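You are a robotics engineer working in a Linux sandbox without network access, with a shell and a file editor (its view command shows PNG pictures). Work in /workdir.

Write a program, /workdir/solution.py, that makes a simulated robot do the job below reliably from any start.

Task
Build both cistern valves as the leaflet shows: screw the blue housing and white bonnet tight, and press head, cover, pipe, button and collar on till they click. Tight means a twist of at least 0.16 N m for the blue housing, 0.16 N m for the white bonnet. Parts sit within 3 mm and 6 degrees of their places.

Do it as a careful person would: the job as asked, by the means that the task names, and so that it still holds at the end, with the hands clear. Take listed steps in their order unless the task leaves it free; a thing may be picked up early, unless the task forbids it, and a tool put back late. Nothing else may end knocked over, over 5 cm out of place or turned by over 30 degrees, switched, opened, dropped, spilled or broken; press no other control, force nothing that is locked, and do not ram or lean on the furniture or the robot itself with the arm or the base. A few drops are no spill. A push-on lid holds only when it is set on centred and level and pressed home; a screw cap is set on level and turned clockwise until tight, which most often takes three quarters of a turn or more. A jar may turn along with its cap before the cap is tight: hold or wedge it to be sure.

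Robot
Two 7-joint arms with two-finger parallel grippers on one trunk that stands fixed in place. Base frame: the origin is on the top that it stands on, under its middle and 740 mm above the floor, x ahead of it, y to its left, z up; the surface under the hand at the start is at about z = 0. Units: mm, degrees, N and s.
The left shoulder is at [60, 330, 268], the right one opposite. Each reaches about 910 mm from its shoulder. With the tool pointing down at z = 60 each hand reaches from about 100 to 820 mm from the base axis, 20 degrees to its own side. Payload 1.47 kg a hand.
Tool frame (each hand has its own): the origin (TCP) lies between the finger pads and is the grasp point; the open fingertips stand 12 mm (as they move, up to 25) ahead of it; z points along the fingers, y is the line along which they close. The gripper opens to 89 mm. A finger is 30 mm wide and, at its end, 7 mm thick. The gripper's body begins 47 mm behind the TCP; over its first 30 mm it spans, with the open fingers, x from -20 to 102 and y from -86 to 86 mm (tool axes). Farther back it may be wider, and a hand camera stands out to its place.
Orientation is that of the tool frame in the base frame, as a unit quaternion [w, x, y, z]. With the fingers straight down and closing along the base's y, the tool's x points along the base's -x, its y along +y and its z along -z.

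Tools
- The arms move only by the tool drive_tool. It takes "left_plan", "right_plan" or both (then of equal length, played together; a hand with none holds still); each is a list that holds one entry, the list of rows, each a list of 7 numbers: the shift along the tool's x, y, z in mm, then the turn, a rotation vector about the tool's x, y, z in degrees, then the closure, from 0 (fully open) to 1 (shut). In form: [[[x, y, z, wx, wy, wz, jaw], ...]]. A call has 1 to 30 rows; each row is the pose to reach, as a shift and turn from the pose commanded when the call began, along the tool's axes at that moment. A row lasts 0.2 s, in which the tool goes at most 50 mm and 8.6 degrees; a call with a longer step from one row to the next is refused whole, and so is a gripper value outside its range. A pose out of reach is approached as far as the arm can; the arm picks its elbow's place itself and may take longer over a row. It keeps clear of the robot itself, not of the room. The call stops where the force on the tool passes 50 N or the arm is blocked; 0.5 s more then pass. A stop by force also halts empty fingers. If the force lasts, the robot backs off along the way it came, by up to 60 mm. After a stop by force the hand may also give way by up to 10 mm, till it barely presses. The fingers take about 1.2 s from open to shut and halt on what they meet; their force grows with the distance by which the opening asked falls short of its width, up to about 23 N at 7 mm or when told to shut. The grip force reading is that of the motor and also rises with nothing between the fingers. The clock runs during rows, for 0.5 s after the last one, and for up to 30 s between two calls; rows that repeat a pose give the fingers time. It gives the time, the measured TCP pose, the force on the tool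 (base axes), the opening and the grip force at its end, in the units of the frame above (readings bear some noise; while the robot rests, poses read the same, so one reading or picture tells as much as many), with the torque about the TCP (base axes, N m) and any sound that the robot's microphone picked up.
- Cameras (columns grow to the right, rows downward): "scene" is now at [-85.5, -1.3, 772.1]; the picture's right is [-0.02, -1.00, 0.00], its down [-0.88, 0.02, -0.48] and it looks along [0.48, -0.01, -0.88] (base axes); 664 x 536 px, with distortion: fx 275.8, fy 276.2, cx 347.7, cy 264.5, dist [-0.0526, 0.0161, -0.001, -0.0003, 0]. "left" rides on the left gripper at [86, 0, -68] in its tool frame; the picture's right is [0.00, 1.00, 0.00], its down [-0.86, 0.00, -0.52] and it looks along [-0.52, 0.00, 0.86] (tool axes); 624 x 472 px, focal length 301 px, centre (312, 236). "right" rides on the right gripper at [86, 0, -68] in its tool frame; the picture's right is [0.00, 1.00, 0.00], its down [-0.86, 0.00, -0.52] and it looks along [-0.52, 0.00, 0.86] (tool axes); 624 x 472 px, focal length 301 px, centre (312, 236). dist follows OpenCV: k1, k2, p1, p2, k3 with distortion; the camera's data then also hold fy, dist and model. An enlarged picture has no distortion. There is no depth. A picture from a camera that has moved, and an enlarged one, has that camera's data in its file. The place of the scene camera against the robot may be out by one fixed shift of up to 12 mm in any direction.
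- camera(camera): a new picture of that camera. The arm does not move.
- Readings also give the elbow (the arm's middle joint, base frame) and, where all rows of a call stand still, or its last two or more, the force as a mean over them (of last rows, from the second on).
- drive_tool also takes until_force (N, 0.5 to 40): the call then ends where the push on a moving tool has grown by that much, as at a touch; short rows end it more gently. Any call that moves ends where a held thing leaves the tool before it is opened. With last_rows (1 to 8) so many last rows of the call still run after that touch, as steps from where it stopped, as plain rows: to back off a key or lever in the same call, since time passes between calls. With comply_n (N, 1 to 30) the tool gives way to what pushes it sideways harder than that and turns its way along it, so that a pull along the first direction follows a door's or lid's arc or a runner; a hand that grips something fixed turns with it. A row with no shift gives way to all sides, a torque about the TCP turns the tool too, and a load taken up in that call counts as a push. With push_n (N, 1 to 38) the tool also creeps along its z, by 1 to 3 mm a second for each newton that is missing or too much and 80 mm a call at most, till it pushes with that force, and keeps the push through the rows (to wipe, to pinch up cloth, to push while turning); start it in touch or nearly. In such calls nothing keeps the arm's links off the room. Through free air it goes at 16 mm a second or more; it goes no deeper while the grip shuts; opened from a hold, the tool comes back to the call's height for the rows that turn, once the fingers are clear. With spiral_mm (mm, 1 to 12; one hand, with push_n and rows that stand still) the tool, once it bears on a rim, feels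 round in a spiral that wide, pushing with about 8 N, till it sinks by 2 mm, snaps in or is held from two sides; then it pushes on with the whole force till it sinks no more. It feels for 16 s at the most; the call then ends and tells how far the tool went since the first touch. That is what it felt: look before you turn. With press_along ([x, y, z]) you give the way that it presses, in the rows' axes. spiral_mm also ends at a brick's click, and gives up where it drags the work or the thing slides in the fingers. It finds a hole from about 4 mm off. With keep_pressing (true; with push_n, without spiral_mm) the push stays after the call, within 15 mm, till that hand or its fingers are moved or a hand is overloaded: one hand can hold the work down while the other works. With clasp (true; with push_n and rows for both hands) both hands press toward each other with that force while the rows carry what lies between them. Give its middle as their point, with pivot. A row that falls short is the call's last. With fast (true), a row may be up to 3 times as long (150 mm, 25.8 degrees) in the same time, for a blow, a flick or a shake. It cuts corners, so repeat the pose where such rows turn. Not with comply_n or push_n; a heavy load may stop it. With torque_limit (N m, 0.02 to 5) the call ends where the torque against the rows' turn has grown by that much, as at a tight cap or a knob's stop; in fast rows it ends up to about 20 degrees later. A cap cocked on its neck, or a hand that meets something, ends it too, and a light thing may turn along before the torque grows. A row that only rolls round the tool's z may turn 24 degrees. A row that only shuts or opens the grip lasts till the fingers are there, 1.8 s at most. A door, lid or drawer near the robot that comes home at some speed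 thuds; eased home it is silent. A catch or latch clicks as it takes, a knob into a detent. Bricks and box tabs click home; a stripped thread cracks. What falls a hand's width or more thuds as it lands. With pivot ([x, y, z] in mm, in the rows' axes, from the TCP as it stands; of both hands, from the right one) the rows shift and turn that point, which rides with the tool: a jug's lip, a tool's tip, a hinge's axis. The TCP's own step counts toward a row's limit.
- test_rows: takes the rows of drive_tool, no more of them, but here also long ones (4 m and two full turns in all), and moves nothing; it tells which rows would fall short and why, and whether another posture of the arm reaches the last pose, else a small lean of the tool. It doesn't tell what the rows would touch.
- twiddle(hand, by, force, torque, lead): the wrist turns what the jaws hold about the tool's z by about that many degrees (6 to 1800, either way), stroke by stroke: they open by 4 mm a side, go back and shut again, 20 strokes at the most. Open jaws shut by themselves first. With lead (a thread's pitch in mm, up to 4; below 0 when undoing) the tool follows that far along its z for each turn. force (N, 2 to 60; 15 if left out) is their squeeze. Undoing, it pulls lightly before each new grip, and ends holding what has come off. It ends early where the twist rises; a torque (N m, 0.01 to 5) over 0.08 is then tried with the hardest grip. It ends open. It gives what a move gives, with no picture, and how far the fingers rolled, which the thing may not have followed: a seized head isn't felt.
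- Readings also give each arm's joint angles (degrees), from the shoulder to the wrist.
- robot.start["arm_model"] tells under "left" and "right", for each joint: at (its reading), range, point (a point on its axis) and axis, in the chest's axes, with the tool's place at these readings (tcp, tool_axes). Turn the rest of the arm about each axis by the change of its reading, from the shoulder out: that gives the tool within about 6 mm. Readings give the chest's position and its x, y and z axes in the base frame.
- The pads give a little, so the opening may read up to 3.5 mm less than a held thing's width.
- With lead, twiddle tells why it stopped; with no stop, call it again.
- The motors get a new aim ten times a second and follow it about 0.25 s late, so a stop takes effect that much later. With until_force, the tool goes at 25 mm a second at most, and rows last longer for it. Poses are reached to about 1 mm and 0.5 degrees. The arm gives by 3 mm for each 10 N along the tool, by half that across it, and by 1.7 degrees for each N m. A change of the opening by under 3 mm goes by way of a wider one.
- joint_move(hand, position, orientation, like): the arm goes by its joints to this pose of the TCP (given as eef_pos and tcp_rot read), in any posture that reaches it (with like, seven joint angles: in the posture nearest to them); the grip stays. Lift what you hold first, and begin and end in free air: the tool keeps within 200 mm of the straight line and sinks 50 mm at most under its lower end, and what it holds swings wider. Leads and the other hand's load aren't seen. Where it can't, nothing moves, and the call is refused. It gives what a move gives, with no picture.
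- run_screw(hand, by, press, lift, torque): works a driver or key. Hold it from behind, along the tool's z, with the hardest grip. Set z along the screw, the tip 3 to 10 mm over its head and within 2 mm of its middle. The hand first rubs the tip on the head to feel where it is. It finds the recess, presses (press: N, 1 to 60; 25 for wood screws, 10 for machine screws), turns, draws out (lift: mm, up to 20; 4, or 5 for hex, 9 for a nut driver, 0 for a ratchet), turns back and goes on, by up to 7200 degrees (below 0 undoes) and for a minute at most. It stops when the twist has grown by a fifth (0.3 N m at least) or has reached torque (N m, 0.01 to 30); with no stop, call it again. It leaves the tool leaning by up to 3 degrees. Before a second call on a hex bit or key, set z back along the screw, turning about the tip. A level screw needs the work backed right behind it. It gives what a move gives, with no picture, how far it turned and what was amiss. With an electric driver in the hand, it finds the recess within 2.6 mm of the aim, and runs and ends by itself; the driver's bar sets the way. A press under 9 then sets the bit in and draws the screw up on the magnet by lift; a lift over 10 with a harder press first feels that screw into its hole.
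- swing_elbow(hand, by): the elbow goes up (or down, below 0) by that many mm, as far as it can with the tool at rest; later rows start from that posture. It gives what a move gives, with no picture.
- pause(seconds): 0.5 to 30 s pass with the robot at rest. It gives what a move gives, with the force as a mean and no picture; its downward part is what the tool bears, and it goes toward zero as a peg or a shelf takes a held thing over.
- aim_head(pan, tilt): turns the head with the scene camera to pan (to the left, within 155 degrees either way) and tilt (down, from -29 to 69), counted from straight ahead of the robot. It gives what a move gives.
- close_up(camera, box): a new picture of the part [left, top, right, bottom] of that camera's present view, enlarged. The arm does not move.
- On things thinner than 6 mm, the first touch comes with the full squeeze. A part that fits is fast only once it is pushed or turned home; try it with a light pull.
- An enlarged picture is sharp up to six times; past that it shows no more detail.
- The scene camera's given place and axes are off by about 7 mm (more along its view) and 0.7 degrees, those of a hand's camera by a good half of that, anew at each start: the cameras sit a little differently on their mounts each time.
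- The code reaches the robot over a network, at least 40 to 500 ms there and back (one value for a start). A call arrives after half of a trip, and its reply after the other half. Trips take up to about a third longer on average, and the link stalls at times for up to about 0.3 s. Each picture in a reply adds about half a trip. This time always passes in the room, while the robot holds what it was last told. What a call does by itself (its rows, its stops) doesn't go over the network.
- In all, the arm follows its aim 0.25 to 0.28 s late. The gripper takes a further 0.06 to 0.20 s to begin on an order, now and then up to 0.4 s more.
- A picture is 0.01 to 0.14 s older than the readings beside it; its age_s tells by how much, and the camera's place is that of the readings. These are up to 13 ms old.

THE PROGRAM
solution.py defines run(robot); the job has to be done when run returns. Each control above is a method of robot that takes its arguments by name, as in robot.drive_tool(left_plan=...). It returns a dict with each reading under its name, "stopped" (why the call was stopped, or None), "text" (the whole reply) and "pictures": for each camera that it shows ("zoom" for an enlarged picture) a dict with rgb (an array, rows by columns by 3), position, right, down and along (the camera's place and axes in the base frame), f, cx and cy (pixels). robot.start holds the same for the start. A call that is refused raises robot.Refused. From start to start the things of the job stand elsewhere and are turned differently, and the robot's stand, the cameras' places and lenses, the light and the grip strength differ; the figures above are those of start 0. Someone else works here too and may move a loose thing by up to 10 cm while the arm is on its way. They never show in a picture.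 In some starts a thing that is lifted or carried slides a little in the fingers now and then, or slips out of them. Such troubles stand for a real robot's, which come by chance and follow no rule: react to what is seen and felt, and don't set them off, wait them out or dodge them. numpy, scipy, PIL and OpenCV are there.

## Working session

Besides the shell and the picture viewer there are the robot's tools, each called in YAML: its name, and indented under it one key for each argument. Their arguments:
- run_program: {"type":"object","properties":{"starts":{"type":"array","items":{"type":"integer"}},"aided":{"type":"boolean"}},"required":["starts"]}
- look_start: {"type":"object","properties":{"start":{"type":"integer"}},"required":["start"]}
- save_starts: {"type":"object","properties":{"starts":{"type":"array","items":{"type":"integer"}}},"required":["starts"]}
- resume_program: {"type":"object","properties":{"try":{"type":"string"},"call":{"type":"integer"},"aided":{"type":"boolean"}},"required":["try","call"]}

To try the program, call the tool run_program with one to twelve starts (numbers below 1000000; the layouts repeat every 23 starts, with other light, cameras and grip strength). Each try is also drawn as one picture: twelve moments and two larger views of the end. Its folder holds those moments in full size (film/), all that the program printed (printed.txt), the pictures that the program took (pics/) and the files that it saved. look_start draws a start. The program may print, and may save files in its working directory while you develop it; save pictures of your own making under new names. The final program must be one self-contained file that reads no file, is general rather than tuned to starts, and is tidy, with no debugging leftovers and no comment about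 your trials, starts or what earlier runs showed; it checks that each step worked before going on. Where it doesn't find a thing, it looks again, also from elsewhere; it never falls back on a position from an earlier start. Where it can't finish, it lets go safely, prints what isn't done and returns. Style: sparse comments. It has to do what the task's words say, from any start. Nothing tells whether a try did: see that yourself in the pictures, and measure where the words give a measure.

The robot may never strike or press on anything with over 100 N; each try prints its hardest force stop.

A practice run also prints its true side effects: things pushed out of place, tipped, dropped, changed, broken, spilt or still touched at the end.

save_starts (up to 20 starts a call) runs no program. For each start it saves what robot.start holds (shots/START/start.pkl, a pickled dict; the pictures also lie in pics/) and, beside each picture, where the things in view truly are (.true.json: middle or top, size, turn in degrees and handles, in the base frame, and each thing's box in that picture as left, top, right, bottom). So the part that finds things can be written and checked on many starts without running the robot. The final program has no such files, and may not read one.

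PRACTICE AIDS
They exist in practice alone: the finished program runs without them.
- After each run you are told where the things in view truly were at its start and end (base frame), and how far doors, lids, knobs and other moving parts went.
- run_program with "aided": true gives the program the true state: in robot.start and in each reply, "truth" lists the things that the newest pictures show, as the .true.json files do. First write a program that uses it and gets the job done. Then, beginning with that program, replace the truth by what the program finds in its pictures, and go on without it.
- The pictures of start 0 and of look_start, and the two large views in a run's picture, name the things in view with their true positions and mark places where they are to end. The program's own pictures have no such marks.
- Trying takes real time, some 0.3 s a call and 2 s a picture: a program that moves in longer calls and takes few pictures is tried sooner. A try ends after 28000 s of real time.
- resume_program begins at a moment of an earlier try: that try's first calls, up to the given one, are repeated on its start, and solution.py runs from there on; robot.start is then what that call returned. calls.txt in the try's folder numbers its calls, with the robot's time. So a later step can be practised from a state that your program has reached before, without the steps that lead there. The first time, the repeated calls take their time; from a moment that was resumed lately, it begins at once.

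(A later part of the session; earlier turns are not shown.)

```bash
cd /workdir; cat src/b_vision.py
```

```text
# Colours as log(red/green), log(blue/green) and log brightness over the table's: middle, spread.
TABLE_TINT = np.array([0.27, -0.28, 0.0])
COLOURS = {
    'table': ((0.27, -0.28, -0.1), (0.07, 0.08, 0.6)),
    'white': ((0.03, -0.05, 0.65), (0.08, 0.09, 0.35)),
    'grey': ((0.02, -0.01, 0.2), (0.07, 0.08, 0.35)),
    'neutral': ((0.0, 0.0, 0.4), (0.09, 0.1, 0.9)),
    'black': ((0.06, -0.06, -1.3), (0.1, 0.11, 0.45)),
    'teal': ((-0.7, -0.1, -0.2), (0.3, 0.11, 0.7)),
    'green': ((-0.42, -0.52, -0.25), (0.2, 0.15, 0.7)),
    'blue': ((-0.2, 0.35, -0.45), (0.25, 0.22, 0.6)),
    'purple': ((0.5, 0.65, -0.45), (0.22, 0.3, 0.6)),
    'red': ((1.1, -0.18, -0.45), (0.3, 0.14, 0.6)),
    'yellow': ((0.19, -0.95, 0.1), (0.1, 0.28, 0.6)),
    'orange': ((0.58, -0.72, 0.05), (0.15, 0.25, 0.45)),
    'brass': ((0.42, -0.85, -0.5), (0.25, 0.25, 0.8)),
    'wood': ((0.22, -0.4, 0.65), (0.08, 0.12, 0.25)),
    'steel': ((0.06, -0.06, 0.0), (0.09, 0.1, 0.8)),
    'chrome': ((0.07, -0.07, 0.1), (0.09, 0.1, 0.8)),
}


def sample(image, pixels):
    flat = np.clip(pixels, -10, 3000).reshape(len(pixels), -1, 2).astype(np.float32)
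    values = cv2.remap(image, flat[..., 0], flat[..., 1], cv2.INTER_LINEAR)
    return values.reshape(pixels.shape[:-1] + image.shape[2:])


def behind_cylinders(points, eye, cylinders, slack=0.4):
    start, axis, radius, length = cylinders[:, :3], cylinders[:, 3:6], cylinders[:, 6], cylinders[:, 7]
    q, d = points[:, None] - start, (eye - points)[:, None]
    qz, dz = (q * axis).sum(2), (d * axis).sum(2) + 1e-9
    q, d = q - qz[..., None] * axis, d - dz[..., None] * axis
    a, b = (slack - qz) / dz, (length - slack - qz) / dz
    near, far = np.maximum(np.minimum(a, b), 0), np.minimum(np.maximum(a, b), 1)
    t = np.clip(-(q * d).sum(2) / ((d * d).sum(2) + 1e-9), near, far)
    return ((far > near) & (np.linalg.norm(q + t[..., None] * d, axis=2) < radius - slack)).any(1)


def behind_boxes(points, eye, origin, R, boxes):
    q, d = ((points - origin) @ R)[:, None], ((eye - points) @ R)[:, None] + 1e-9
    a, b = (boxes[:, 0::2] - q) / d, (boxes[:, 1::2] - q) / d
    return (np.minimum(np.maximum(a, b).min(2), 1) > np.maximum(np.minimum(a, b).max(2), 0)).any(1)


class Camera:
    """How a hand camera truly sits on its mount (shift and turn in its own axes), and its colour cast."""

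    def __init__(self):
        self.mount, self.table = np.zeros(6), None


class View:
    def __init__(self, picture, camera, tool, width):
        self.camera, self.tool, self.place = camera, tool, np.array(picture['position'], float)
        u, _, vt = np.linalg.svd([picture['right'], picture['down'], picture['along']])
        self.axes = u @ vt
        self.focal, self.centre = picture['f'], np.array([picture['cx'], picture['cy']]) - 0.5
        fingers = hand_boxes(width)[:5] + [0, 0, 0.5, 2, 0, 1]
        self.fingers = np.concatenate([fingers, fingers[:, [0, 1, 3, 2, 4, 5]] * [1, 1, -1, -1, 1, 1]])
        rgb = picture['rgb'].astype(np.float32)
        self.size = np.array(rgb.shape[1::-1])
        soft = cv2.GaussianBlur(np.sqrt(rgb + 8), (0, 0), 0.9)
        self.slopes = cv2.Sobel(soft, -1, 1, 0) / 8, cv2.Sobel(soft, -1, 0, 1) / 8
        r, g, b = cv2.split(np.log(cv2.GaussianBlur(rgb, (0, 0), 0.7) + 6))
        tint = np.dstack([r - g, b - g, (r + g + b) / 3])
        brown = tint[(abs(tint[..., :2] - TABLE_TINT[:2]) < 0.14).all(2) & (tint[..., 2] > 3.6)]
        if len(brown) > 0.1 * r.size or camera.table is None:
            camera.table = np.median(brown, 0)
        self.tint = (tint - camera.table + TABLE_TINT).astype(np.float32)
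        self.aim()

    def aim(self):
        self.eye = self.place + self.camera.mount[:3] @ self.axes
        self.R = turn(self.camera.mount[3:]) @ self.axes

    def project(self, points):
        q = (points - self.eye) @ self.R.T
        return self.centre + self.focal * q[..., :2] / np.maximum(q[..., 2:], 1)

    def scale(self, point):
        """Pixels per millimetre."""
        return self.focal / max((point - self.eye) @ self.R[2], 1)

    def jacobian(self, points):
        q = (points - self.eye) @ self.R.T
        return self.focal / q[..., 2:, None] * (self.R[:2] - (q[..., :2] / q[..., 2:])[..., None] * self.R[2])

    def frames(self, points):
        pixels = self.project(points)
        return ((pixels > 3) & (pixels < self.size - 4)).all(-1)

    def shows(self, points, things):
        seen = self.frames(points) & ~behind_boxes(points, self.eye, *self.tool, self.fingers)
        seen &= ~behind_cylinders(points, self.eye, np.concatenate([NO_CYLINDERS] + [thing.cylinders() for thing in things]))
        for block in (thing for thing in things if isinstance(thing, Block)):
            box = np.outer(block.size / 2 - 1, [-1, 1]).reshape(1, 6)
            seen &= ~behind_boxes(points, self.eye, block.middle, block.R, box)
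        return seen

    def free_pixels(self, known):
        """One where the picture shows neither the fingers nor a known thing."""
        free = np.ones(self.size[::-1], np.float32)
        corners = [np.stack(np.meshgrid(*box.reshape(3, 2)), -1).reshape(-1, 3) for box in self.fingers[[0, 1, 2, 5, 6, 7]]]
        for points in [self.tool[0] + c @ self.tool[1].T for c in corners] + [thing.skin(12.0) for thing in known]:
            points = points[(points - self.eye) @ self.R[2] > 20]
            if len(points):
                cv2.fillConvexPoly(free, cv2.convexHull(self.project(points).round().astype(np.int32)), 0)
        return cv2.erode(free, np.ones((3, 3), np.uint8))

    def likeness(self, colour, pixels=None):
        middle, spread = np.float32(COLOURS[colour])
        tint = self.tint if pixels is None else sample(self.tint, pixels)
        return 1 / (1 + ((((tint - middle) / spread) ** 2).sum(-1) / 4) ** 2)

    def edges(self, thing, others):
        """The visible outline: points, pixels, normals in the picture, and the share that is in sight."""
        points, tangents = thing.outline(self.eye)
        front = ~behind_cylinders(points, self.eye, thing.cylinders())
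        points, tangents = points[front], tangents[front]
        seen = self.shows(points, others)
        points, tangents = points[seen], tangents[seen]
        along = unit(np.einsum('nij,nj->ni', self.jacobian(points), tangents))
        return points, self.project(points), along[:, ::-1] * [-1, 1], seen.mean()

    def strength(self, pixels, normals):
        """How clearly an edge with that normal runs through each pixel."""
        gx, gy = (sample(slope, pixels) for slope in self.slopes)
        nx, ny = normals[:, 0, None, None], normals[:, 1, None, None]
        return np.linalg.norm(gx * nx + gy * ny, axis=-1) - np.linalg.norm(gx * ny - gy * nx, axis=-1)

    def match(self, pixels, normals, reach):
        """Each pixel's distance to the picture's edge along its normal, and whether there is one."""
        offsets = np.linspace(-reach, reach, 2 * int(reach * 4) + 1)
        strength = self.strength(pixels[:, None] + offsets[:, None] * normals[:, None], normals)
        best = (strength * np.exp(-0.5 * (offsets / reach) ** 2)).argmax(1)
        found = (best > 0) & (best < len(offsets) - 1) & (strength[np.arange(len(best)), best] > 0.12)
        return offsets[best], found

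    def residuals(self, thing, others, reach, slide=np.zeros(2)):
        """Outline points, the gaps to the picture's edges in mm, and the gaps' gradients."""
        points, pixels, normals, _ = self.edges(thing, others)
        if len(points) < 8:
            return np.zeros((0, 3)), np.zeros(0), np.zeros((0, 3))
        scale = self.scale(thing.middle)
        gaps, found = self.match(pixels + slide, normals, max(reach * scale, 1.5))
        gradients = np.einsum('ni,nij->nj', normals, self.jacobian(points))
        return points[found], (gaps + normals @ slide)[found] / scale, gradients[found] / scale


def shift_grid(reach, step, directions):
    steps = np.arange(-int(reach / step), int(reach / step) + 1) * step
    return np.stack(np.meshgrid(*[steps] * len(directions)), -1).reshape(-1, len(directions)) @ np.array(directions)


def fit_of_shifts(thing, views, others, shifts):
    """How well the outline fits all views at each of the shifts."""
    total, weight = np.zeros(len(shifts)), 0.3
    for view in views:
        points, pixels, normals, share = view.edges(thing, others)
        if share > 0.22:
            every = slice(None, None, 1 + len(points) // 90)
            moved = view.project(points[every, None] + shifts)
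            total += share * np.tanh(view.strength(moved, normals[every]) / 0.4).mean(0)
            weight += share
    return total / weight


def best_shift(thing, views, others, shifts):
    fits = fit_of_shifts(thing, views, others, shifts)
    return shifts[fits.argmax()], fits.max()


def agreement(body, views, others):
    """How well the pictures bear a body out, by outline and by colour, and how much of it was in sight."""
    skin = body.skin(4.0, 1.5)
    edge = colour = sight = 0.0
    for view in views:
        _, pixels, normals, share = view.edges(body, others)
        seen = skin[view.shows(skin, [body] + others)] if share > 0.22 else []
        if len(seen):
            near = pixels[:, None] + np.array([-1, 0, 1])[:, None] * max(0.5, 0.4 * view.scale(body.foot)) * normals[:, None]
            edge += share * np.tanh(view.strength(near, normals).max(1) / 0.4).mean()
            colour += share * view.likeness(body.shape.colour, view.project(seen)).mean()
            sight += share
    return edge / (sight + 0.05), colour / (sight + 0.05), sight


def solve(J, gaps, prior, rounds=5):
    """Robust least squares for J x = gaps, with a pull of x toward zero."""
    x = np.zeros(J.shape[1])
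    for softness in np.geomspace(max(3 * np.median(abs(gaps)), 0.3), 0.3, rounds):
        weighted = J.T / (1 + ((gaps - J @ x) / softness) ** 2)
        x = np.linalg.solve(weighted @ J + np.diag(prior), weighted @ gaps)
    return x


def columns(points, gradients, middle, freedoms):
    return np.hstack([gradients, np.radians(np.cross(points - middle, gradients))]) @ freedoms.T


def refine(thing, views, others, freedoms, reaches=(2.0, 1.2, 0.8)):
    """Fits the outline to the pictures. A freedom is a shift in mm and a turn in degrees."""
    for reach in reaches:
        points, gaps, gradients = map(np.concatenate, zip(*[view.residuals(thing, others, reach) for view in views]))
        if len(gaps) < 12:
            break
        step = solve(columns(points, gradients, thing.middle, freedoms), gaps, np.full(len(freedoms), 0.05)) @ freedoms
        thing = thing.moved(step[:3], step[3:])
    return thing


SLIDE, SHIFT, SLIDE_AND_TURN, FREE = np.eye(6)[:2], np.eye(6)[:3], np.eye(6)[[0, 1, 5]], np.eye(6)


def calibrate(cameras, views, groups, others, reach, slides=None):
    """Adjusts the cameras' mounts and the places of rigid groups of things together."""
    blocks, all_gaps = [], []
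    for view in views:
        for g, group in enumerate(groups):
            for thing in group:
                if slides is not None and view not in slides:
                    continue
                points, gaps, gradients = view.residuals(thing, others, reach, slides[view] if slides else np.zeros(2))
                J = np.zeros((len(gaps), 6 * len(cameras) + 3 * len(groups)))
                c, k = 6 * cameras.index(view.camera), 6 * len(cameras) + 3 * g
                J[:, c:c + 3] = -gradients @ view.axes.T
                J[:, c + 3:c + 6] = np.radians(np.cross(points - view.eye, gradients)) @ view.R.T
                J[:, k:k + 3] = columns(points, gradients, group[0].middle, SLIDE_AND_TURN)
                blocks.append(J)
                all_gaps.append(gaps)
    J = np.concatenate(blocks)
    x = solve(J, np.concatenate(all_gaps), np.full(J.shape[1], 0.05), rounds=8)
    for camera, step in zip(cameras, x[:6 * len(cameras)].reshape(-1, 6)):
        camera.mount = camera.mount + step
    for view in views:
        view.aim()
    steps = x[6 * len(cameras):].reshape(-1, 3) @ SLIDE_AND_TURN
    return [group[0].moved(step[:3], step[3:]) for group, step in zip(groups, steps)]


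class TopView:
    """The table as a grid, onto which several views are gathered."""
    CELL = 3.0

    def __init__(self, views, known=()):
        self.views = [(view, view.free_pixels(known)) for view in views]
        x, y = np.meshgrid(np.arange(-140, 750, self.CELL), np.arange(-700, 700, self.CELL), indexing='ij')
        self.grid = np.dstack([x, y, 0 * x]).astype(np.float32)

    def gather(self, colour, height):
        total, weight = 0, 1.0
        for view, free in self.views:
            layers = sample(np.dstack([view.likeness(colour) * free, free]), view.project(self.grid + height * UP))
            total, weight = total + layers[..., 0], weight + layers[..., 1]
        return total / weight

    def blobs(self, shape, height, count):
        """The places where a spot of the shape's colour and size stands out most."""
        image = cv2.GaussianBlur(self.gather(shape.colour, height), (0, 0), max(0.7 * shape.radius / self.CELL, 0.8))
        line = np.ones((1, int((3 * shape.radius + shape.height + 20) / self.CELL)), np.uint8)
        image -= np.maximum(*[cv2.morphologyEx(image, cv2.MORPH_OPEN, kernel) for kernel in (line, line.T)])
        size = 2 * int(max(shape.radius, 15) / self.CELL) + 1
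        tops = np.argwhere((image == cv2.dilate(image, np.ones((size, size), np.uint8))) & (image > 0.01))
        return [self.grid[i, j].astype(float) for i, j in tops[np.argsort(-image[tuple(tops.T)])[:count]]]

    def rectangle(self, image, size, yaws, border=18.0, open_back=False):
        """The best place for a patch of that size with a different border: (centre, yaw, score)."""
        half = int((np.hypot(*size) / 2 + border) / self.CELL)
        offsets = np.dstack(np.mgrid[-half:half + 1, -half:half + 1]) * self.CELL
        best = None, 0.0, -1.0
        for yaw in yaws:
            local = offsets @ turn(UP * yaw)[:2, :2]
            out = (abs(local) - np.array(size) / 2).max(2)
            inside, around = out < 0, (out >= 0) & (out < border) & ((local[..., 0] < size[0] / 2) | (not open_back))
            fit = cv2.filter2D(image, -1, inside / inside.sum() - around / around.sum(), borderType=cv2.BORDER_CONSTANT)
            _, score, _, (j, i) = cv2.minMaxLoc(fit)
            if score > best[2]:
                best = self.grid[i, j].astype(float), float(yaw), score
        return best


class Scene:
    """What is known of the table: the fixture, the other fixed things, and the parts."""

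    def __init__(self, bases):
        self.cameras = {name: Camera() for name in SIDE}
        self.fixed = [Body(ARM_BASE, base) for base in bases] + [Body(POLE, (0, 0, 0))]
        self.plate, self.rack = None, None
        self.parts = {}

    def post(self, name, plate=None):
        shape, offset = POSTS[name]
        return Body(shape, (plate or self.plate).at(0, offset, PLATE_TOP))

    def fixture(self, plate=None):
        return [plate or self.plate] + [self.post(name, plate) for name in POSTS]

    def home(self, part, height=None):
        return Body(part, self.post(part.post).foot * [1, 1, 0] + UP * (part.seat if height is None else height))

    def things(self, without=None):
        return self.fixture() + self.fixed + [body for part, body in self.parts.items() if part is not without]

    def ceiling(self):
        """The top of all that a hand has to pass over, apart from the leaflet."""
        bodies = [self.post('fill')] + list(self.parts.values())
        return max(body.skin(20.0)[:, 2].max() for body in bodies)

    def floor(self, point):
        return next((block.size[2] + 0.7 for block in (self.plate, self.rack) if block and block.covers(point)), 0.0)

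    def slides(self, plate, views):
        """How far each picture shows the fixture from where it is expected, and the mean fit."""
        fixture, slides, scores = self.fixture(plate), {}, []
        for view in views:
            _, pixels, normals, shares = zip(*[view.edges(thing, fixture) for thing in fixture])
            if min(shares[:3]) > 0.5:
                shifts = shift_grid(14 * view.scale(plate.middle), 1.5, np.eye(2))
                strength = view.strength(np.concatenate(pixels)[::3, None] + shifts, np.concatenate(normals)[::3])
                fit = np.tanh(strength / 0.4).mean(0)
                slides[view] = shifts[fit.argmax()]
                scores.append(fit.max())
        return slides, sum(scores) / (len(scores) + 0.2)

    def find_fixture(self, views):
        top = TopView(views)
        centre, yaw, _ = top.rectangle(top.gather('neutral', PLATE_TOP), PLATE[:2], range(-90, 90, 5))
        plates = [Block(PLATE, centre, yaw + half) for half in (0, 180)]
        scores = [self.slides(plate, views)[1] for plate in plates]
        self.plate = plates[int(np.argmax(scores))]
        return max(scores) > 0.45

    def calibrate(self, views):
        cameras, slides = list(self.cameras.values()), self.slides(self.plate, views)[0]
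        for reach in (3.0, 2.0, 1.2, 0.8):
            bodies = list(self.parts.values())
            groups = [self.fixture()] + [[body] for body in bodies]
            self.plate, *bodies = calibrate(cameras, views, groups, self.things(), reach, slides)
            self.parts, slides = {body.shape: body for body in bodies}, None

    def find_furniture(self, views):
        top = TopView(views, self.things())
        centre, yaw, score = top.rectangle(top.gather('wood', RACK[2]), RACK[:2], range(-90, 90, 5), border=10)
        if score > 0.2:
            self.rack = Block(RACK, centre, yaw)
            self.rack = refine(self.rack, views, self.things(), SLIDE_AND_TURN, (4.0, 2.0))
            self.fixed.append(self.rack)
        white = top.gather('white', 3) * (top.grid[..., 0] < 720)
        centre, yaw, score = top.rectangle(white, (24, LEAFLET[1]), range(-45, 46, 2), open_back=True)
        if score > 0.35:
            self.fixed.append(Leaflet(centre - 12 * heading(yaw), yaw))

    def judge(self, body, views, enough=0.45):
        """A score of 1 or more means that the pictures show this body."""
        edge, colour, sight = agreement(body, views, self.things(body.shape))
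        shiny = body.shape.colour in ('chrome', 'steel')
        return min(edge / (0.55 if shiny else 0.62), colour / (0.12 if shiny else 0.25), sight / enough)

    def collides(self, body):
        skin = body.skin(6.0)
        for other in self.things(body.shape):
            if isinstance(other, Body) and other.foot[2] < PLATE_TOP - 1:
                for *start, ax, ay, az, r, length in other.cylinders():
                    along = (skin - start) @ [ax, ay, az]
                    across = np.linalg.norm(np.cross(skin - start, [ax, ay, az]), axis=1)
                    if ((along > -1) & (along < length) & (across < r - 2)).any():
                        return True
        return False

    def guesses(self, part, spot, fallen):
        if not fallen:
            in_rack = part is ROD and self.floor(spot) > 0
            return [Body(part, spot + UP * (ROD_FOOT if in_rack else 0))]
        guesses = []
        for lean, height in part.rests():
            if lean < 135 or not part.reversible:
                ways = [0] if not 1 < lean < 179 else range(0, 180 if part.reversible else 360, 12)
                axes = [turn(heading(way) * lean) @ UP for way in ways]
                guesses += [Body.about(part, spot + UP * (self.floor(spot) + height), axis) for axis in axes]
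        return guesses

    def find(self, part, views, fallen=False):
        """Looks for the part in all that the views show: standing on the table or, if fallen, in any way."""
        others = self.things(part)
        known = [thing for thing in others if not isinstance(thing, Block) or not (fallen or part is ROD)]
        size = min(part.radius, part.height / 2 + 6)
        spots = TopView(views, known).blobs(part, size if fallen else 0.7 * part.height, 12)
        shifts, found = shift_grid(part.radius + 9, 2.0, SHIFT[:2, :3]), []
        for spot in spots:
            near = sorted((view for view in views if view.frames(spot)), key=lambda view: -view.scale(spot))[:6]
            trials = [(best_shift(guess, near, others, shifts), guess) for guess in self.guesses(part, spot, fallen)]
            for (shift, fit), guess in sorted(trials, key=lambda trial: -trial[0][1])[:3]:
                if fit > 0.2:
                    body = refine(guess.moved(shift), near, others, SLIDE_AND_TURN, (3.0, 2.0, 1.2))
                    if self.judge(body, near, 1.1 if fallen else 0.45) >= 1 and not self.collides(body):
                        found.append((np.dot(agreement(body, near, others)[:2], (1, 0.2)), body))
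            if found and max(score for score, _ in found) > 0.92:
                break
        if found:
            self.parts[part] = max(found, key=lambda pair: pair[0])[1]
        return bool(found)

    def find_missing(self, views, fallen=False):
        plain = ('grey', 'white', 'steel', 'chrome')
        for part in sorted(PARTS, key=lambda p: (plain.index(p.colour) if p.colour in plain else -1, -p.radius)):
            if part not in self.parts:
                self.find(part, views, fallen)

    def denies(self, body, view):
        """Whether the picture shows bare table where the body should be."""
        edge, _, sight = agreement(body, [view], self.things(body.shape))
        if sight < 0.8 or edge > 0.3:
            return False
        skin = body.skin(4.0, 1.5)
        return view.likeness('table', view.project(skin[view.shows(skin, self.things())])).mean() > 0.6

    def confirm(self, body, view):
        """The body as a close picture shows it, or None."""
        others = self.things(body.shape)
        shift, _ = best_shift(body, [view], others, shift_grid(12, 0.8, SHIFT[:2, :3]))
        body = refine(body.moved(shift), [view], others, SLIDE if not 4 < body.lean < 176 else SLIDE_AND_TURN, (1.5, 1.0, 0.7))
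        return body if self.judge(body, [view], 0.3) >= 0.85 else None

    def track(self, body, view, tool):
        """A held body's new place if it has slid or swung in the fingers, else None.

        One picture hardly tells shifts along its line of sight, so a slide straight down is favoured."""
        across = tool[:, 1]
        ahead = unit(np.cross(across, UP))
        shifts = np.array([[x, y, z] for x in np.arange(-9, 9.1, 0.75) for y in (-0.6, 0, 0.6) for z in np.arange(-16, 8.1, 0.5)])
        doubt = 0.025 * np.maximum(abs(shifts[:, 0]) - 0.8, 0) + 0.1 * (np.hypot(shifts[:, 0], shifts[:, 2]) > 1.8)
        trials = []
        for swing in range(-20, 21, 5):
            trial = body.moved(0, across * swing)
            fits = fit_of_shifts(trial, [view], self.things(body.shape), shifts @ [ahead, across, UP])
            fits -= doubt + (0.12 + 0.004 * abs(swing)) * bool(swing)
            x, _, z = shifts[fits.argmax()]
            trials.append((fits.max(), swing, x, z, trial))
        fit, swing, x, z, trial = max(trials, key=lambda trial: trial[0])
        if fit > 0.3 and (swing or np.hypot(x, z) > 1.8):
            return trial.moved(x * (abs(x) > 1.6) * ahead + z * UP)
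        return None

    def find_on_post(self, part, views):
        home, others = self.home(part), self.things(part)
        across = shift_grid(2.0, 1.0, SHIFT[:2, :3]) * (1 if len(views) > 1 else 0.5)
        shifts, trials = (across[:, None] + np.arange(-1.5, 2)[:, None] * UP).reshape(-1, 3), []
        for rise in np.arange(0, part.entry - part.seat + 8, 4.0):
            body = home.moved(rise * UP)
            shift, fit = best_shift(body, views, others, shifts)
            trials.append((fit + 0.05 * (rise == 0), body.moved(shift)))
        body = max(trials, key=lambda trial: trial[0])[1]
        if len(views) > 1:
            body = refine(body, views, others, SLIDE if part is SPRING else FREE, (1.5, 1.0, 0.7))
        if found := self.judge(body, views, 0.3) >= 0.85:
            self.parts[part] = body
        return found

    def is_home(self, part):
        if not self.is_started(part):
            return False
        off = self.parts[part].middle - self.home(part).middle
        return np.hypot(*off[:2]) < 2.4 and abs(off[2]) < (5 if part is SPRING else 2.4)

    def is_started(self, part):
        """Whether the part is on its post and square with it."""
        body = self.parts.get(part)
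        return bool(body) and apart(body.middle, self.home(part).foot) < 4 and body.lean < 4.5 and body.foot[2] < part.entry - 3
```

```bash
cd /workdir; cat src/c_arm.py src/d_plan.py
```

```text
def pose_of(stance):
    return stance[0], attitude(*stance[1:])


def shifted(stance, shift):
    return (stance[0] + shift, *stance[1:])


class Arm:
    """One arm. A stance is (TCP, yaw, tilt); routes run in polar coordinates round the shoulder."""

    def __init__(self, link, name):
        self.link, self.name, self.side = link, name, SIDE[name]
        self.base = np.array(link.robot.start['arm_model'][name]['point'][0]) * [1, 1, 0]
        self.neighbour = self.base * [1, -1, 1]
        self.jaw = 1.0 if self.read('grip_force') > 5 else self.closure(self.width)
        picture, (p, R) = link.robot.start['pictures'].get(name) or link.call('camera', camera=name)['pictures'][name], self.pose()
        self.eye, self.lens = (picture['position'] - p) @ R, np.array([picture[k] for k in ('right', 'down', 'along')]) @ R
        self.focal, self.size = picture['f'], np.array(picture['rgb'].shape[1::-1])

    def read(self, key):
        return self.link.state[f'{self.name}_{key}']

    @property
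    def width(self):
        return self.read('gripper_width')

    @staticmethod
    def closure(width):
        return float(np.clip(1 - width / STROKE, 0, 1))

    def pose(self):
        w, x, y, z = self.read('tcp_rot')
        return np.array(self.read('eef_pos'), float), Rotation.from_quat([x, y, z, w]).as_matrix()

    def bearing(self, p):
        return float(np.degrees(np.arctan2(p[1] - self.base[1], p[0] - self.base[0])))

    def radius(self, p):
        return float(np.linalg.norm(p[:2] - self.base[:2]))

    def yaw_at(self, p, roll):
        """The yaw at which the last joint is about `roll` degrees into its range."""
        return self.bearing(p) + self.side * roll

    def polar(self, bearing, radius, z, roll, tilt):
        """A stance given as for the left arm and mirrored for the right one."""
        p = self.base + radius * heading(self.side * bearing) + z * UP
        return p, self.yaw_at(p, roll), tilt

    def stance(self):
        p, R = self.pose()
        yaw = np.degrees(np.arctan2(-R[0, 1], R[1, 1]))
        near = self.yaw_at(p, 180 + self.read('joint angles')[6])
        return p, near + (yaw - near + 180) % 360 - 180, np.degrees(np.arctan2(R[2, 0], -R[2, 2]))

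    def swing(self, a, b, step=42.0, twist=7.5):
        ends = np.array([[self.radius(p), self.bearing(p), p[2], yaw, tilt] for p, yaw, tilt in (a, b)])
        d = ends[1] - ends[0]
        length = np.linalg.norm([d[0], np.radians(d[1]) * ends[:, 0].max(), d[2]])
        n = int(np.ceil(max(length / step, np.hypot(d[3], d[4]) / twist) - 0.02))
        way = [ends[0] + d * i / n for i in range(1, n + 1)]
        return [(self.base + r * heading(az) + z * UP, attitude(yaw, tilt)) for r, az, z, yaw, tilt in way]

    def route(self, stances, **pace):
        stances = [self.stance()] + list(stances)
        return [pose for a, b in zip(stances, stances[1:]) for pose in self.swing(a, b, **pace)]

    def over(self, goal, height):
        """Stances that lead up to a safe height, across, and down to the goal."""
        here = self.stance()
        lifted = [(np.array([p[0], p[1], max(p[2], height)]), yaw, tilt) for p, yaw, tilt in (here, goal)]
        return lifted + [goal]

    def way_out(self, stance):
        """The shortest level shift that takes the hand from between the robot's own parts."""
        p, R = pose_of(stance)
        shifts = np.array([d * heading(a) for d in range(0, 301, 10) for a in (0, -30, 30, -60, 60, -90, 90)])
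        keep_off = (self.base, 225), (self.neighbour, 265), (np.zeros(3), 190)
        free = [apart(point + shifts, centre) >= radius for point in (p, p - WRIST * R[:, 2]) for centre, radius in keep_off]
        return shifts[np.all(free, 0).argmax()]

    def rows(self, poses):
        p0, R0 = self.pose()
        rows, last = [], np.zeros(3)
        for p, R in poses:
            w = Rotation.from_matrix(R0.T @ R).as_rotvec(degrees=True)
            last = min((w, w - 360 * unit(w)), key=lambda v: np.linalg.norm(v - last))
            rows.append([*(R0.T @ (p - p0)).tolist(), *last.tolist(), self.jaw])
        return rows

    def reaches(self, stances):
        step = 60.0
        while len(poses := self.route(stances, step=step, twist=step / 2.5)) > 30:
            step *= 1.2
        if not poses:
            return True
        try:
            reply = self.link.call('test_rows', **{self.name + '_plan': [self.rows(poses)]})
        except Setback:
            return False
        return 'every row is in reach' in reply['text']

    def drive(self, rows, **options):
        return self.link.call('drive_tool', **{self.name + '_plan': [rows]}, **options)

    def follow(self, poses, **options):
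        """Returns whether all poses were played."""
        while poses:
            rows = self.rows(poses[:30])
            n = next((i for i, row in enumerate(rows) if np.linalg.norm(row[3:6]) > 165), len(rows))
            if self.drive(rows[:n], **options)['stopped']:
                return False
            poses = poses[n:]
        return True

    def travel(self, stances, width=None):
        if width is not None:
            self.jaw = self.closure(width)
        played = self.follow(self.route(stances) or [self.pose()])
        if not played or np.linalg.norm(self.pose()[0] - stances[-1][0]) > 12:
            raise Setback(self.link.state['stopped'] or f'the {self.name} arm fell short')

    def go(self, p, R=None, step=30.0, **options):
        p0, R0 = self.pose()
        w = Rotation.from_matrix(R0.T @ (R0 if R is None else R)).as_rotvec(degrees=True)
        n = int(np.ceil(max(np.linalg.norm(p - p0) / step, np.linalg.norm(w) / 7, 1)))
        return self.follow([(p0 + (p - p0) * i / n, R0 @ turn(w * i / n)) for i in range(1, n + 1)], **options)

    def settle(self, p, R=None):
        """Goes to a pose and trims away the sideways error."""
        self.go(p, R)
        for _ in range(4):
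            if apart(self.pose()[0], p) > 0.7:
                self.go(p + 0.2 * (self.pose()[0] - p), R)

    def straighten(self):
        """Brings the elbow back over the line from the shoulder to the hand."""
        q = self.read('joint angles')
        like = [-self.side * self.bearing(self.pose()[0]), -20, 0, q[3], 0, 80, q[6]]
        try:
            self.link.call('joint_move', hand=self.name, position=self.read('eef_pos'), orientation=self.read('tcp_rot'), like=like)
        except Setback:
            pass

    def frame(self, points):
        """The box of the hand camera's picture that holds the points."""
        p, R = self.pose()
        q = ((points - p) @ R - self.eye) @ self.lens.T
        pixels = self.size / 2 + self.focal * q[:, :2] / np.maximum(q[:, 2:], 10)
        low, high = pixels.min(0), pixels.max(0)
        size = self.size * np.clip(((high - low + 16) / self.size).max(), 0.25, 1)
        corner = np.clip((low + high - size) / 2, 0, self.size - size)
        return [int(v) for v in (*corner, *(corner + size))]

    def still(self, rows=1, **options):
        return self.drive([[0, 0, 0, 0, 0, 0, self.jaw]] * rows, **options)

    def grip(self, width):
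        self.jaw = self.closure(width)
        return self.still()


class Link:
    """The robot with its latest readings and what its microphone has heard."""

    def __init__(self, robot):
        self.robot, self.state, self.heard = robot, robot.start, set()

    def call(self, control, **arguments):
        try:
            reply = getattr(self.robot, control)(**arguments)
        except self.robot.Refused as refusal:
            raise Setback(f'{control} was refused: {refusal}')
        if 'left_eef_pos' in reply:
            self.state = reply
        for sounds in re.findall(r'heard: (.*)', reply['text']):
            self.heard.update(re.findall(r'\w+', sounds))
        return reply


@dataclass(frozen=True, eq=False)
class Hold:
    """A part between the fingers: its foot in the tool frame, and the tilt at which it is upright."""
    arm: Arm
    part: Part
    foot: np.ndarray
    lean: float

    @property
    def axis(self):
        return attitude(0, self.lean).T @ UP

    @property
    def square(self):
        """Whether the part's axis is the tool's."""
        return abs(self.lean) < 3 and abs((self.foot + self.axis * self.part.grips[0])[0]) < 2.5

    def body(self, pose=None):
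        p, R = pose or self.arm.pose()
        return Body(self.part, p + R @ self.foot, R @ self.axis)

    def stance(self, foot, yaw, tip=0.0):
        """The stance that has the part's foot there and its top tipped by `tip` toward the yaw."""
        tilt = wrap(self.lean + tip)
        return foot - attitude(yaw, tilt) @ self.foot, yaw, tilt

    def seen_at(self, body):
        p, R = self.arm.pose()
        middle, axis = R.T @ (body.middle - p) * [1, 0, 1], unit(R.T @ body.axis * [1, 0, 1])
        return replace(self, foot=middle - axis * self.part.height / 2, lean=np.degrees(np.arctan2(axis[0], -axis[2])))


@dataclass(frozen=True)
class Move:
    """A stance for picking or placing, the opening that fits there, and the way out from over it."""
    hold: Hold
    stance: tuple
    opening: float
    climb: list = None

    def pose(self, hold):
        """The tool's pose that puts the part in the same place after it has slid in the fingers."""
        _, yaw, tilt = self.stance
        return pose_of(hold.stance(self.hold.body(pose_of(self.stance)).foot, yaw, tilt - self.hold.lean))


def hand_gaps(cloud, pose, widths, enough=13.0):
    """For each opening, the least distance from the hand to a cloud of points; below zero inside it."""
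    x, y, z = pose[1].T @ (cloud - pose[0]).T
    y = abs(y)
    near = (z < 26 + enough) & (y < 87 + enough) & (abs(x - 26) < 85 + enough)
    q = np.stack([x[near], y[near], z[near]])
    for width in widths:
        gap = enough
        for box in hand_boxes(width):
            out = np.maximum(box[0::2, None] - q, q - box[1::2, None])
            out = out[:, out.max(0) < gap]
            gap = (np.linalg.norm(np.maximum(out, 0), axis=0) + np.minimum(out.max(0), 0)).min(initial=gap)
        yield float(gap)


def body_gap(cloud, body):
    q = (cloud - body.foot) @ body.frame.T
    out = np.maximum(np.hypot(q[:, 0], q[:, 1]) - body.shape.radius, abs(q[:, 2] - body.shape.height / 2) - body.shape.height / 2)
    return float(out.min())


def hand_drop(tilt, width):
    """How far the lowest corner of the hand hangs under the TCP."""
    boxes, R = hand_boxes(width), attitude(0, tilt)
    return -float(((boxes[:, :2] * R[2, 0]).min(1) + (boxes[:, 4:] * R[2, 2]).min(1)).min())


def cheapest(options, assess, accept):
    """Best-first search: `assess` adds to an option's cost or rules it out, `accept` has the last word."""
    heap = [(cost, i, False, option) for i, (cost, option) in enumerate(options)]
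    heapq.heapify(heap)
    while heap:
        cost, i, assessed, option = heapq.heappop(heap)
        if assessed and (result := accept(option)):
            return result
        if not assessed and (result := assess(option)):
            heapq.heappush(heap, (cost + result[0], i, True, result[1]))
    return None


def strain(arm, stance):
    """A cost for stances near the limits of the arm; infinite beyond them."""
    p, R = pose_of(stance)
    wrist = p - WRIST * R[:, 2]
    radius, reach, elbow_room = arm.radius(wrist), np.linalg.norm(wrist - arm.base - 268 * UP), apart(wrist, arm.neighbour)
    if radius < 165 or reach > 740 or wrist[2] < 110 or abs(arm.bearing(p)) > 150 or elbow_room < 250:
        return np.inf
    roll = arm.side * (stance[1] - arm.bearing(p))
    crowding = max(0, 150 - arm.radius(p + R @ [100, 0, -80])) / 30 + max(0, 300 - min(elbow_room, apart(p, arm.neighbour))) / 25
    return max(0, 250 - radius) / 25 + max(0, reach - 560) / 50 + abs(roll - 110) / 200 + crowding


class Planner:
    """Finds grips, stances and ways for one part. `make_way` readies the arms before a way is tested."""

    def __init__(self, scene, arms, part, make_way):
        self.scene, self.arms, self.part, self.make_way = scene, arms, part, make_way
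        self.skins = [(thing, thing.skin()) for thing in scene.things(part)]
        self.cloud = np.concatenate([skin for _, skin in self.skins])
        self.ceiling, self.refusals = scene.ceiling(), []

    def clears(self, arm, stances, hold):
        poses = [pose for a, b in zip(stances, stances[1:]) for pose in arm.swing(a, b, 15, 10)]
        return all(min(hand_gaps(self.cloud, pose, (18, 70))) > 8 and (not hold or body_gap(self.cloud, hold.body(pose)) > 8) for pose in poses)

    def climbs(self, arm, stance, hold):
        """Ways from a stance up over everything and out into the open, the likelier one first."""
        p, R = pose_of(stance)
        below = max(hand_drop(stance[2], 18), -hold.body((0 * p, R)).skin(20.0)[:, 2].min() if hold else 0)
        top, out = max(self.ceiling + 25 + below - p[2], 0), arm.way_out(stance)
        if not out.any():
            return [[stance, shifted(stance, top * UP)]]
        rises = sorted({min(rise, top) for rise in (0, 25, 60, 110, top)})
        ways = [[shifted(stance, shift) for shift in (0, rise * UP, rise * UP + out, top * UP + out)] for rise in rises]
        ways = [way for way in ways[:-1] if self.clears(arm, way[1:], hold)][:1] + ways[-1:]
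        return ways if arm.radius(p - WRIST * R[:, 2]) < 205 else ways[::-1]

    def way(self, arm, climb, hold=None):
        """Stances from the present one, over everything, and down the climb."""
        for extra in (0, 50, 110):
            ends = [shifted(stance, extra * UP) for stance in (arm.stance(), climb[-1])]
            if self.clears(arm, ends, hold):
                break
        return ends + climb[::-1]

    def routed(self, move, lift, held):
        """The move with a climb down which the arm can come to `lift` over it, or None."""
        arm, (p, yaw, tilt) = move.hold.arm, move.stance
        refused = [stance for refuser, stance in self.refusals if refuser is arm]
        if len(refused) > 30 or any(apart(s[0], p) < 25 and abs(s[1] - yaw) < 16 and abs(s[2] - tilt) < 6 for s in refused):
            return None
        self.make_way(arm)
        for climb in self.climbs(arm, shifted(move.stance, lift * UP), move.hold):
            if arm.reaches(self.way(arm, climb, move.hold if held else None) + [move.stance]):
                return replace(move, climb=climb)
        self.refusals.append((arm, move.stance))
        return None

    def room(self, stance, cloud, mating=None, slack=0.0):
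        """The cost of a stance's closeness to other things, and the opening to use there."""
        pose, width = pose_of(stance), self.part.width
        if stance[0][2] - hand_drop(stance[2], width) < 0.7 - slack:
            return None
        gaps = []
        for gap in hand_gaps(cloud, pose, (width, width + 8, width + 16)):
            if gap < 1.2 - slack / 2:
                break
            gaps.append(min(gaps + [gap]))
        if len(gaps) < 2 or mating is not None and min(hand_gaps(mating, pose, (width, width + 8), 2.0)) < 0.6 - slack:
            return None
        return min((0.25 * max(0, 12 - gap) + max(0, 4 - gap) + (extra < 16), width + extra) for extra, gap in zip((8, 16), gaps[1:]))

    def upright_holds(self, arm):
        part = self.part
        top = next(top for _, _, top in part.sections if top > part.grips[0] + 1)
        for lean in (0, -12, 12, -22, 22, -31, 31):
            for rank, grip in enumerate(part.grips):
                for x in (0, -5, 5, -9, 9, -12, 12):
                    height = grip + 15 * abs(np.sin(np.radians(lean))) + x * np.sin(np.radians(lean))
                    foot = np.array([x, 0, fingertip(part.width)]) - height * attitude(0, lean).T @ UP
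                    if top - height > 3.5:
                        yield abs(lean) / 12 + 0.8 * rank + abs(x) / 8 + max(0, abs(x) - 9) / 2 + 0.6 * max(0, 7 - top + height), Hold(arm, part, foot, lean)

    def fallen_holds(self, arm, tips):
        part = self.part
        low, top = next((low, top) for _, low, top in part.sections if top > part.grips[0] + 1)
        for lean in {round(wrap(tilt - tip)) for tilt in (-33, -20, 0, 20, 40, 50, 57, 64) for tip in tips}:
            for share in (0.15, 0.5, 0.7, 0.85):
                for x in (0, -6, 6, -11, 11):
                    for depth in (1, 3, 7, 12):
                        height = low + share * (top - low)
                        foot = np.array([x, 0, fingertip(part.width) - depth]) - height * attitude(0, lean).T @ UP
                        cost = abs(share - 0.55) * 2 + abs(x) / 8 + (12 - depth) / 4
                        yield cost, Hold(arm, part, foot, lean)

    def yaws(self, arm, spot):
        """Yaws within the wrist's range, in steps that include those square with the plate."""
        offset = arm.side * (self.scene.plate.yaw - arm.bearing(spot)) % 10
        return [arm.yaw_at(spot, roll + offset) for roll in range(10, 341, 10)]

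    def headings(self, arm, body):
        """The (yaw, tip) pairs at which the fingers close across the body's axis."""
        if not 4 < body.lean < 176:
            return [(yaw, 180.0 * round(body.lean / 180)) for yaw in self.yaws(arm, body.foot)]
        way = np.degrees(np.arctan2(body.axis[1], body.axis[0]))
        rolls = [(arm.side * (way + half - arm.bearing(body.foot))) % 360 for half in (0, 180)]
        return [(arm.yaw_at(body.foot, roll), s * body.lean) for roll, s in zip(rolls, (1, -1)) if 8 < roll < 352]

    def poses_for(self, hold, goal, slack=0.0):
        """The (tip, height of the foot) at which this hold can put the part down for that goal."""
        if goal == 'post':
            return [(0.0, self.part.seat)] if -36 < hold.lean < 92 else []
        poses = []
        for lean, height in self.part.rests():
            if (lean < 1) if goal == 'stand' else (78 < lean < 100):
                for tip in {lean, -lean}:
                    z = height - np.cos(np.radians(lean)) * self.part.height / 2
                    p, _, tilt = hold.stance(z * UP, 0, tip)
                    if -37 - slack < tilt < 66 + slack and p[2] - hand_drop(tilt, self.part.width) > 1 - slack:
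                        poses.append((tip, z))
        return poses

    def free_spots(self, arm):
        """Bare places in the middle of the table that suit this arm and the one nearest the post."""
        post = self.scene.post(self.part.post).foot
        other = min(self.arms, key=lambda a: abs(a.radius(post) - 380))
        spots = [np.array([x, y, 0.0]) for x in range(160, 521, 30) for y in range(-420, 421, 30)]
        rated = []
        for spot in spots:
            gap = apart(self.cloud[::3], spot).min() - self.part.radius
            if gap > 30:
                rated.append((max(0, 90 - gap) / 15 + sum(max(0, abs(a.radius(spot) - 400) - 90) / 40 for a in (arm, other)), len(rated), spot))
        return [(cost, spot) for cost, _, spot in sorted(rated)[:12]]

    def stances(self, hold, goal, spot, slack=0.0):
        """The (strain, stance) pairs that put the held part down at that spot."""
        arm, options = hold.arm, []
        for tip, z in self.poses_for(hold, goal, slack):
            for yaw in self.yaws(arm, spot):
                stance = hold.stance(spot * [1, 1, 0] + z * UP - heading(yaw) * np.sin(np.radians(tip)) * self.part.height / 2, yaw, tip)
                options.append((strain(arm, stance), stance))
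        return [option for option in options if option[0] < np.inf]

    def placing(self, hold, goal, held=True):
        """The best move to the goal. A part that is already held may pass closer than was planned."""
        part, slack, mating, cloud = self.part, 2.5 * held, None, self.cloud
        if goal == 'post':
            spots, lift = [(0, self.scene.post(part.post).foot)], part.entry - part.seat + 20
            own = np.array([isinstance(thing, Body) and apart(thing.foot, spots[0][1]) < 5 for thing, _ in self.skins])
            mating, cloud = (np.concatenate([skin for (_, skin), pick in zip(self.skins, side) if pick]) for side in (own, ~own))
        else:
            spots, lift = self.free_spots(hold.arm), 20

        def assess(stance):
            room = self.room(stance, cloud, mating, slack)
            return room and (room[0], Move(hold, stance, room[1]))

        options = [(cost + more, stance) for cost, spot in spots for more, stance in self.stances(hold, goal, spot, slack)]
        return cheapest(options, assess, lambda move: self.routed(move, lift, held))

    def onward(self, hold, goal):
        """What it will cost to go on to the goal with this hold."""
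        if goal != 'post':
            return 0 if self.poses_for(hold, goal) else np.inf
        least = min((cost for cost, _ in self.stances(hold, goal, self.scene.post(self.part.post).foot)), default=np.inf)
        return least + 3 * (self.part.joint == 'screw' and not hold.square)

    def picking(self, body, goal, square=False):
        """The best grasp of the body from which it can go on to the goal; if square, along its axis."""
        own, cloud, options, dead_ends = body.skin(3.0), self.cloud[apart(self.cloud, body.middle) < 340], [], set()
        for arm in self.arms:
            headings = self.headings(arm, body)
            holds = self.upright_holds(arm) if body.lean < 35 else self.fallen_holds(arm, {tip for _, tip in headings})
            for cost, hold in holds:
                if (hold.square or not square) and (onward := self.onward(hold, goal)) < np.inf:
                    for yaw, tip in headings[::1 if body.lean < 35 or len(headings) < 3 else 3]:
                        stance = hold.stance(body.foot, yaw, tip)
                        if -37 < stance[2] < 66 and (effort := strain(arm, stance)) < np.inf:
                            options.append((cost + effort + onward, (hold, stance)))

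        def assess(option):
            hold, stance = option
            room = hold not in dead_ends and self.room(stance, cloud)
            if room and min(hand_gaps(own, pose_of(stance), [self.part.width + 4], 2.0)) > 0.5:
                return room[0], Move(hold, stance, room[1])

        def accept(move):
            p, _, tilt = move.stance
            lift = max(own[:, 2].max() + 15 + hand_drop(tilt, 18) - p[2], 35)
            if move.hold in dead_ends or not (move := self.routed(move, lift, held=False)):
                return None
            if self.placing(move.hold, goal, held=False):
                return move
            dead_ends.add(move.hold)

        self.refusals = []
        return cheapest(options, assess, accept)
```

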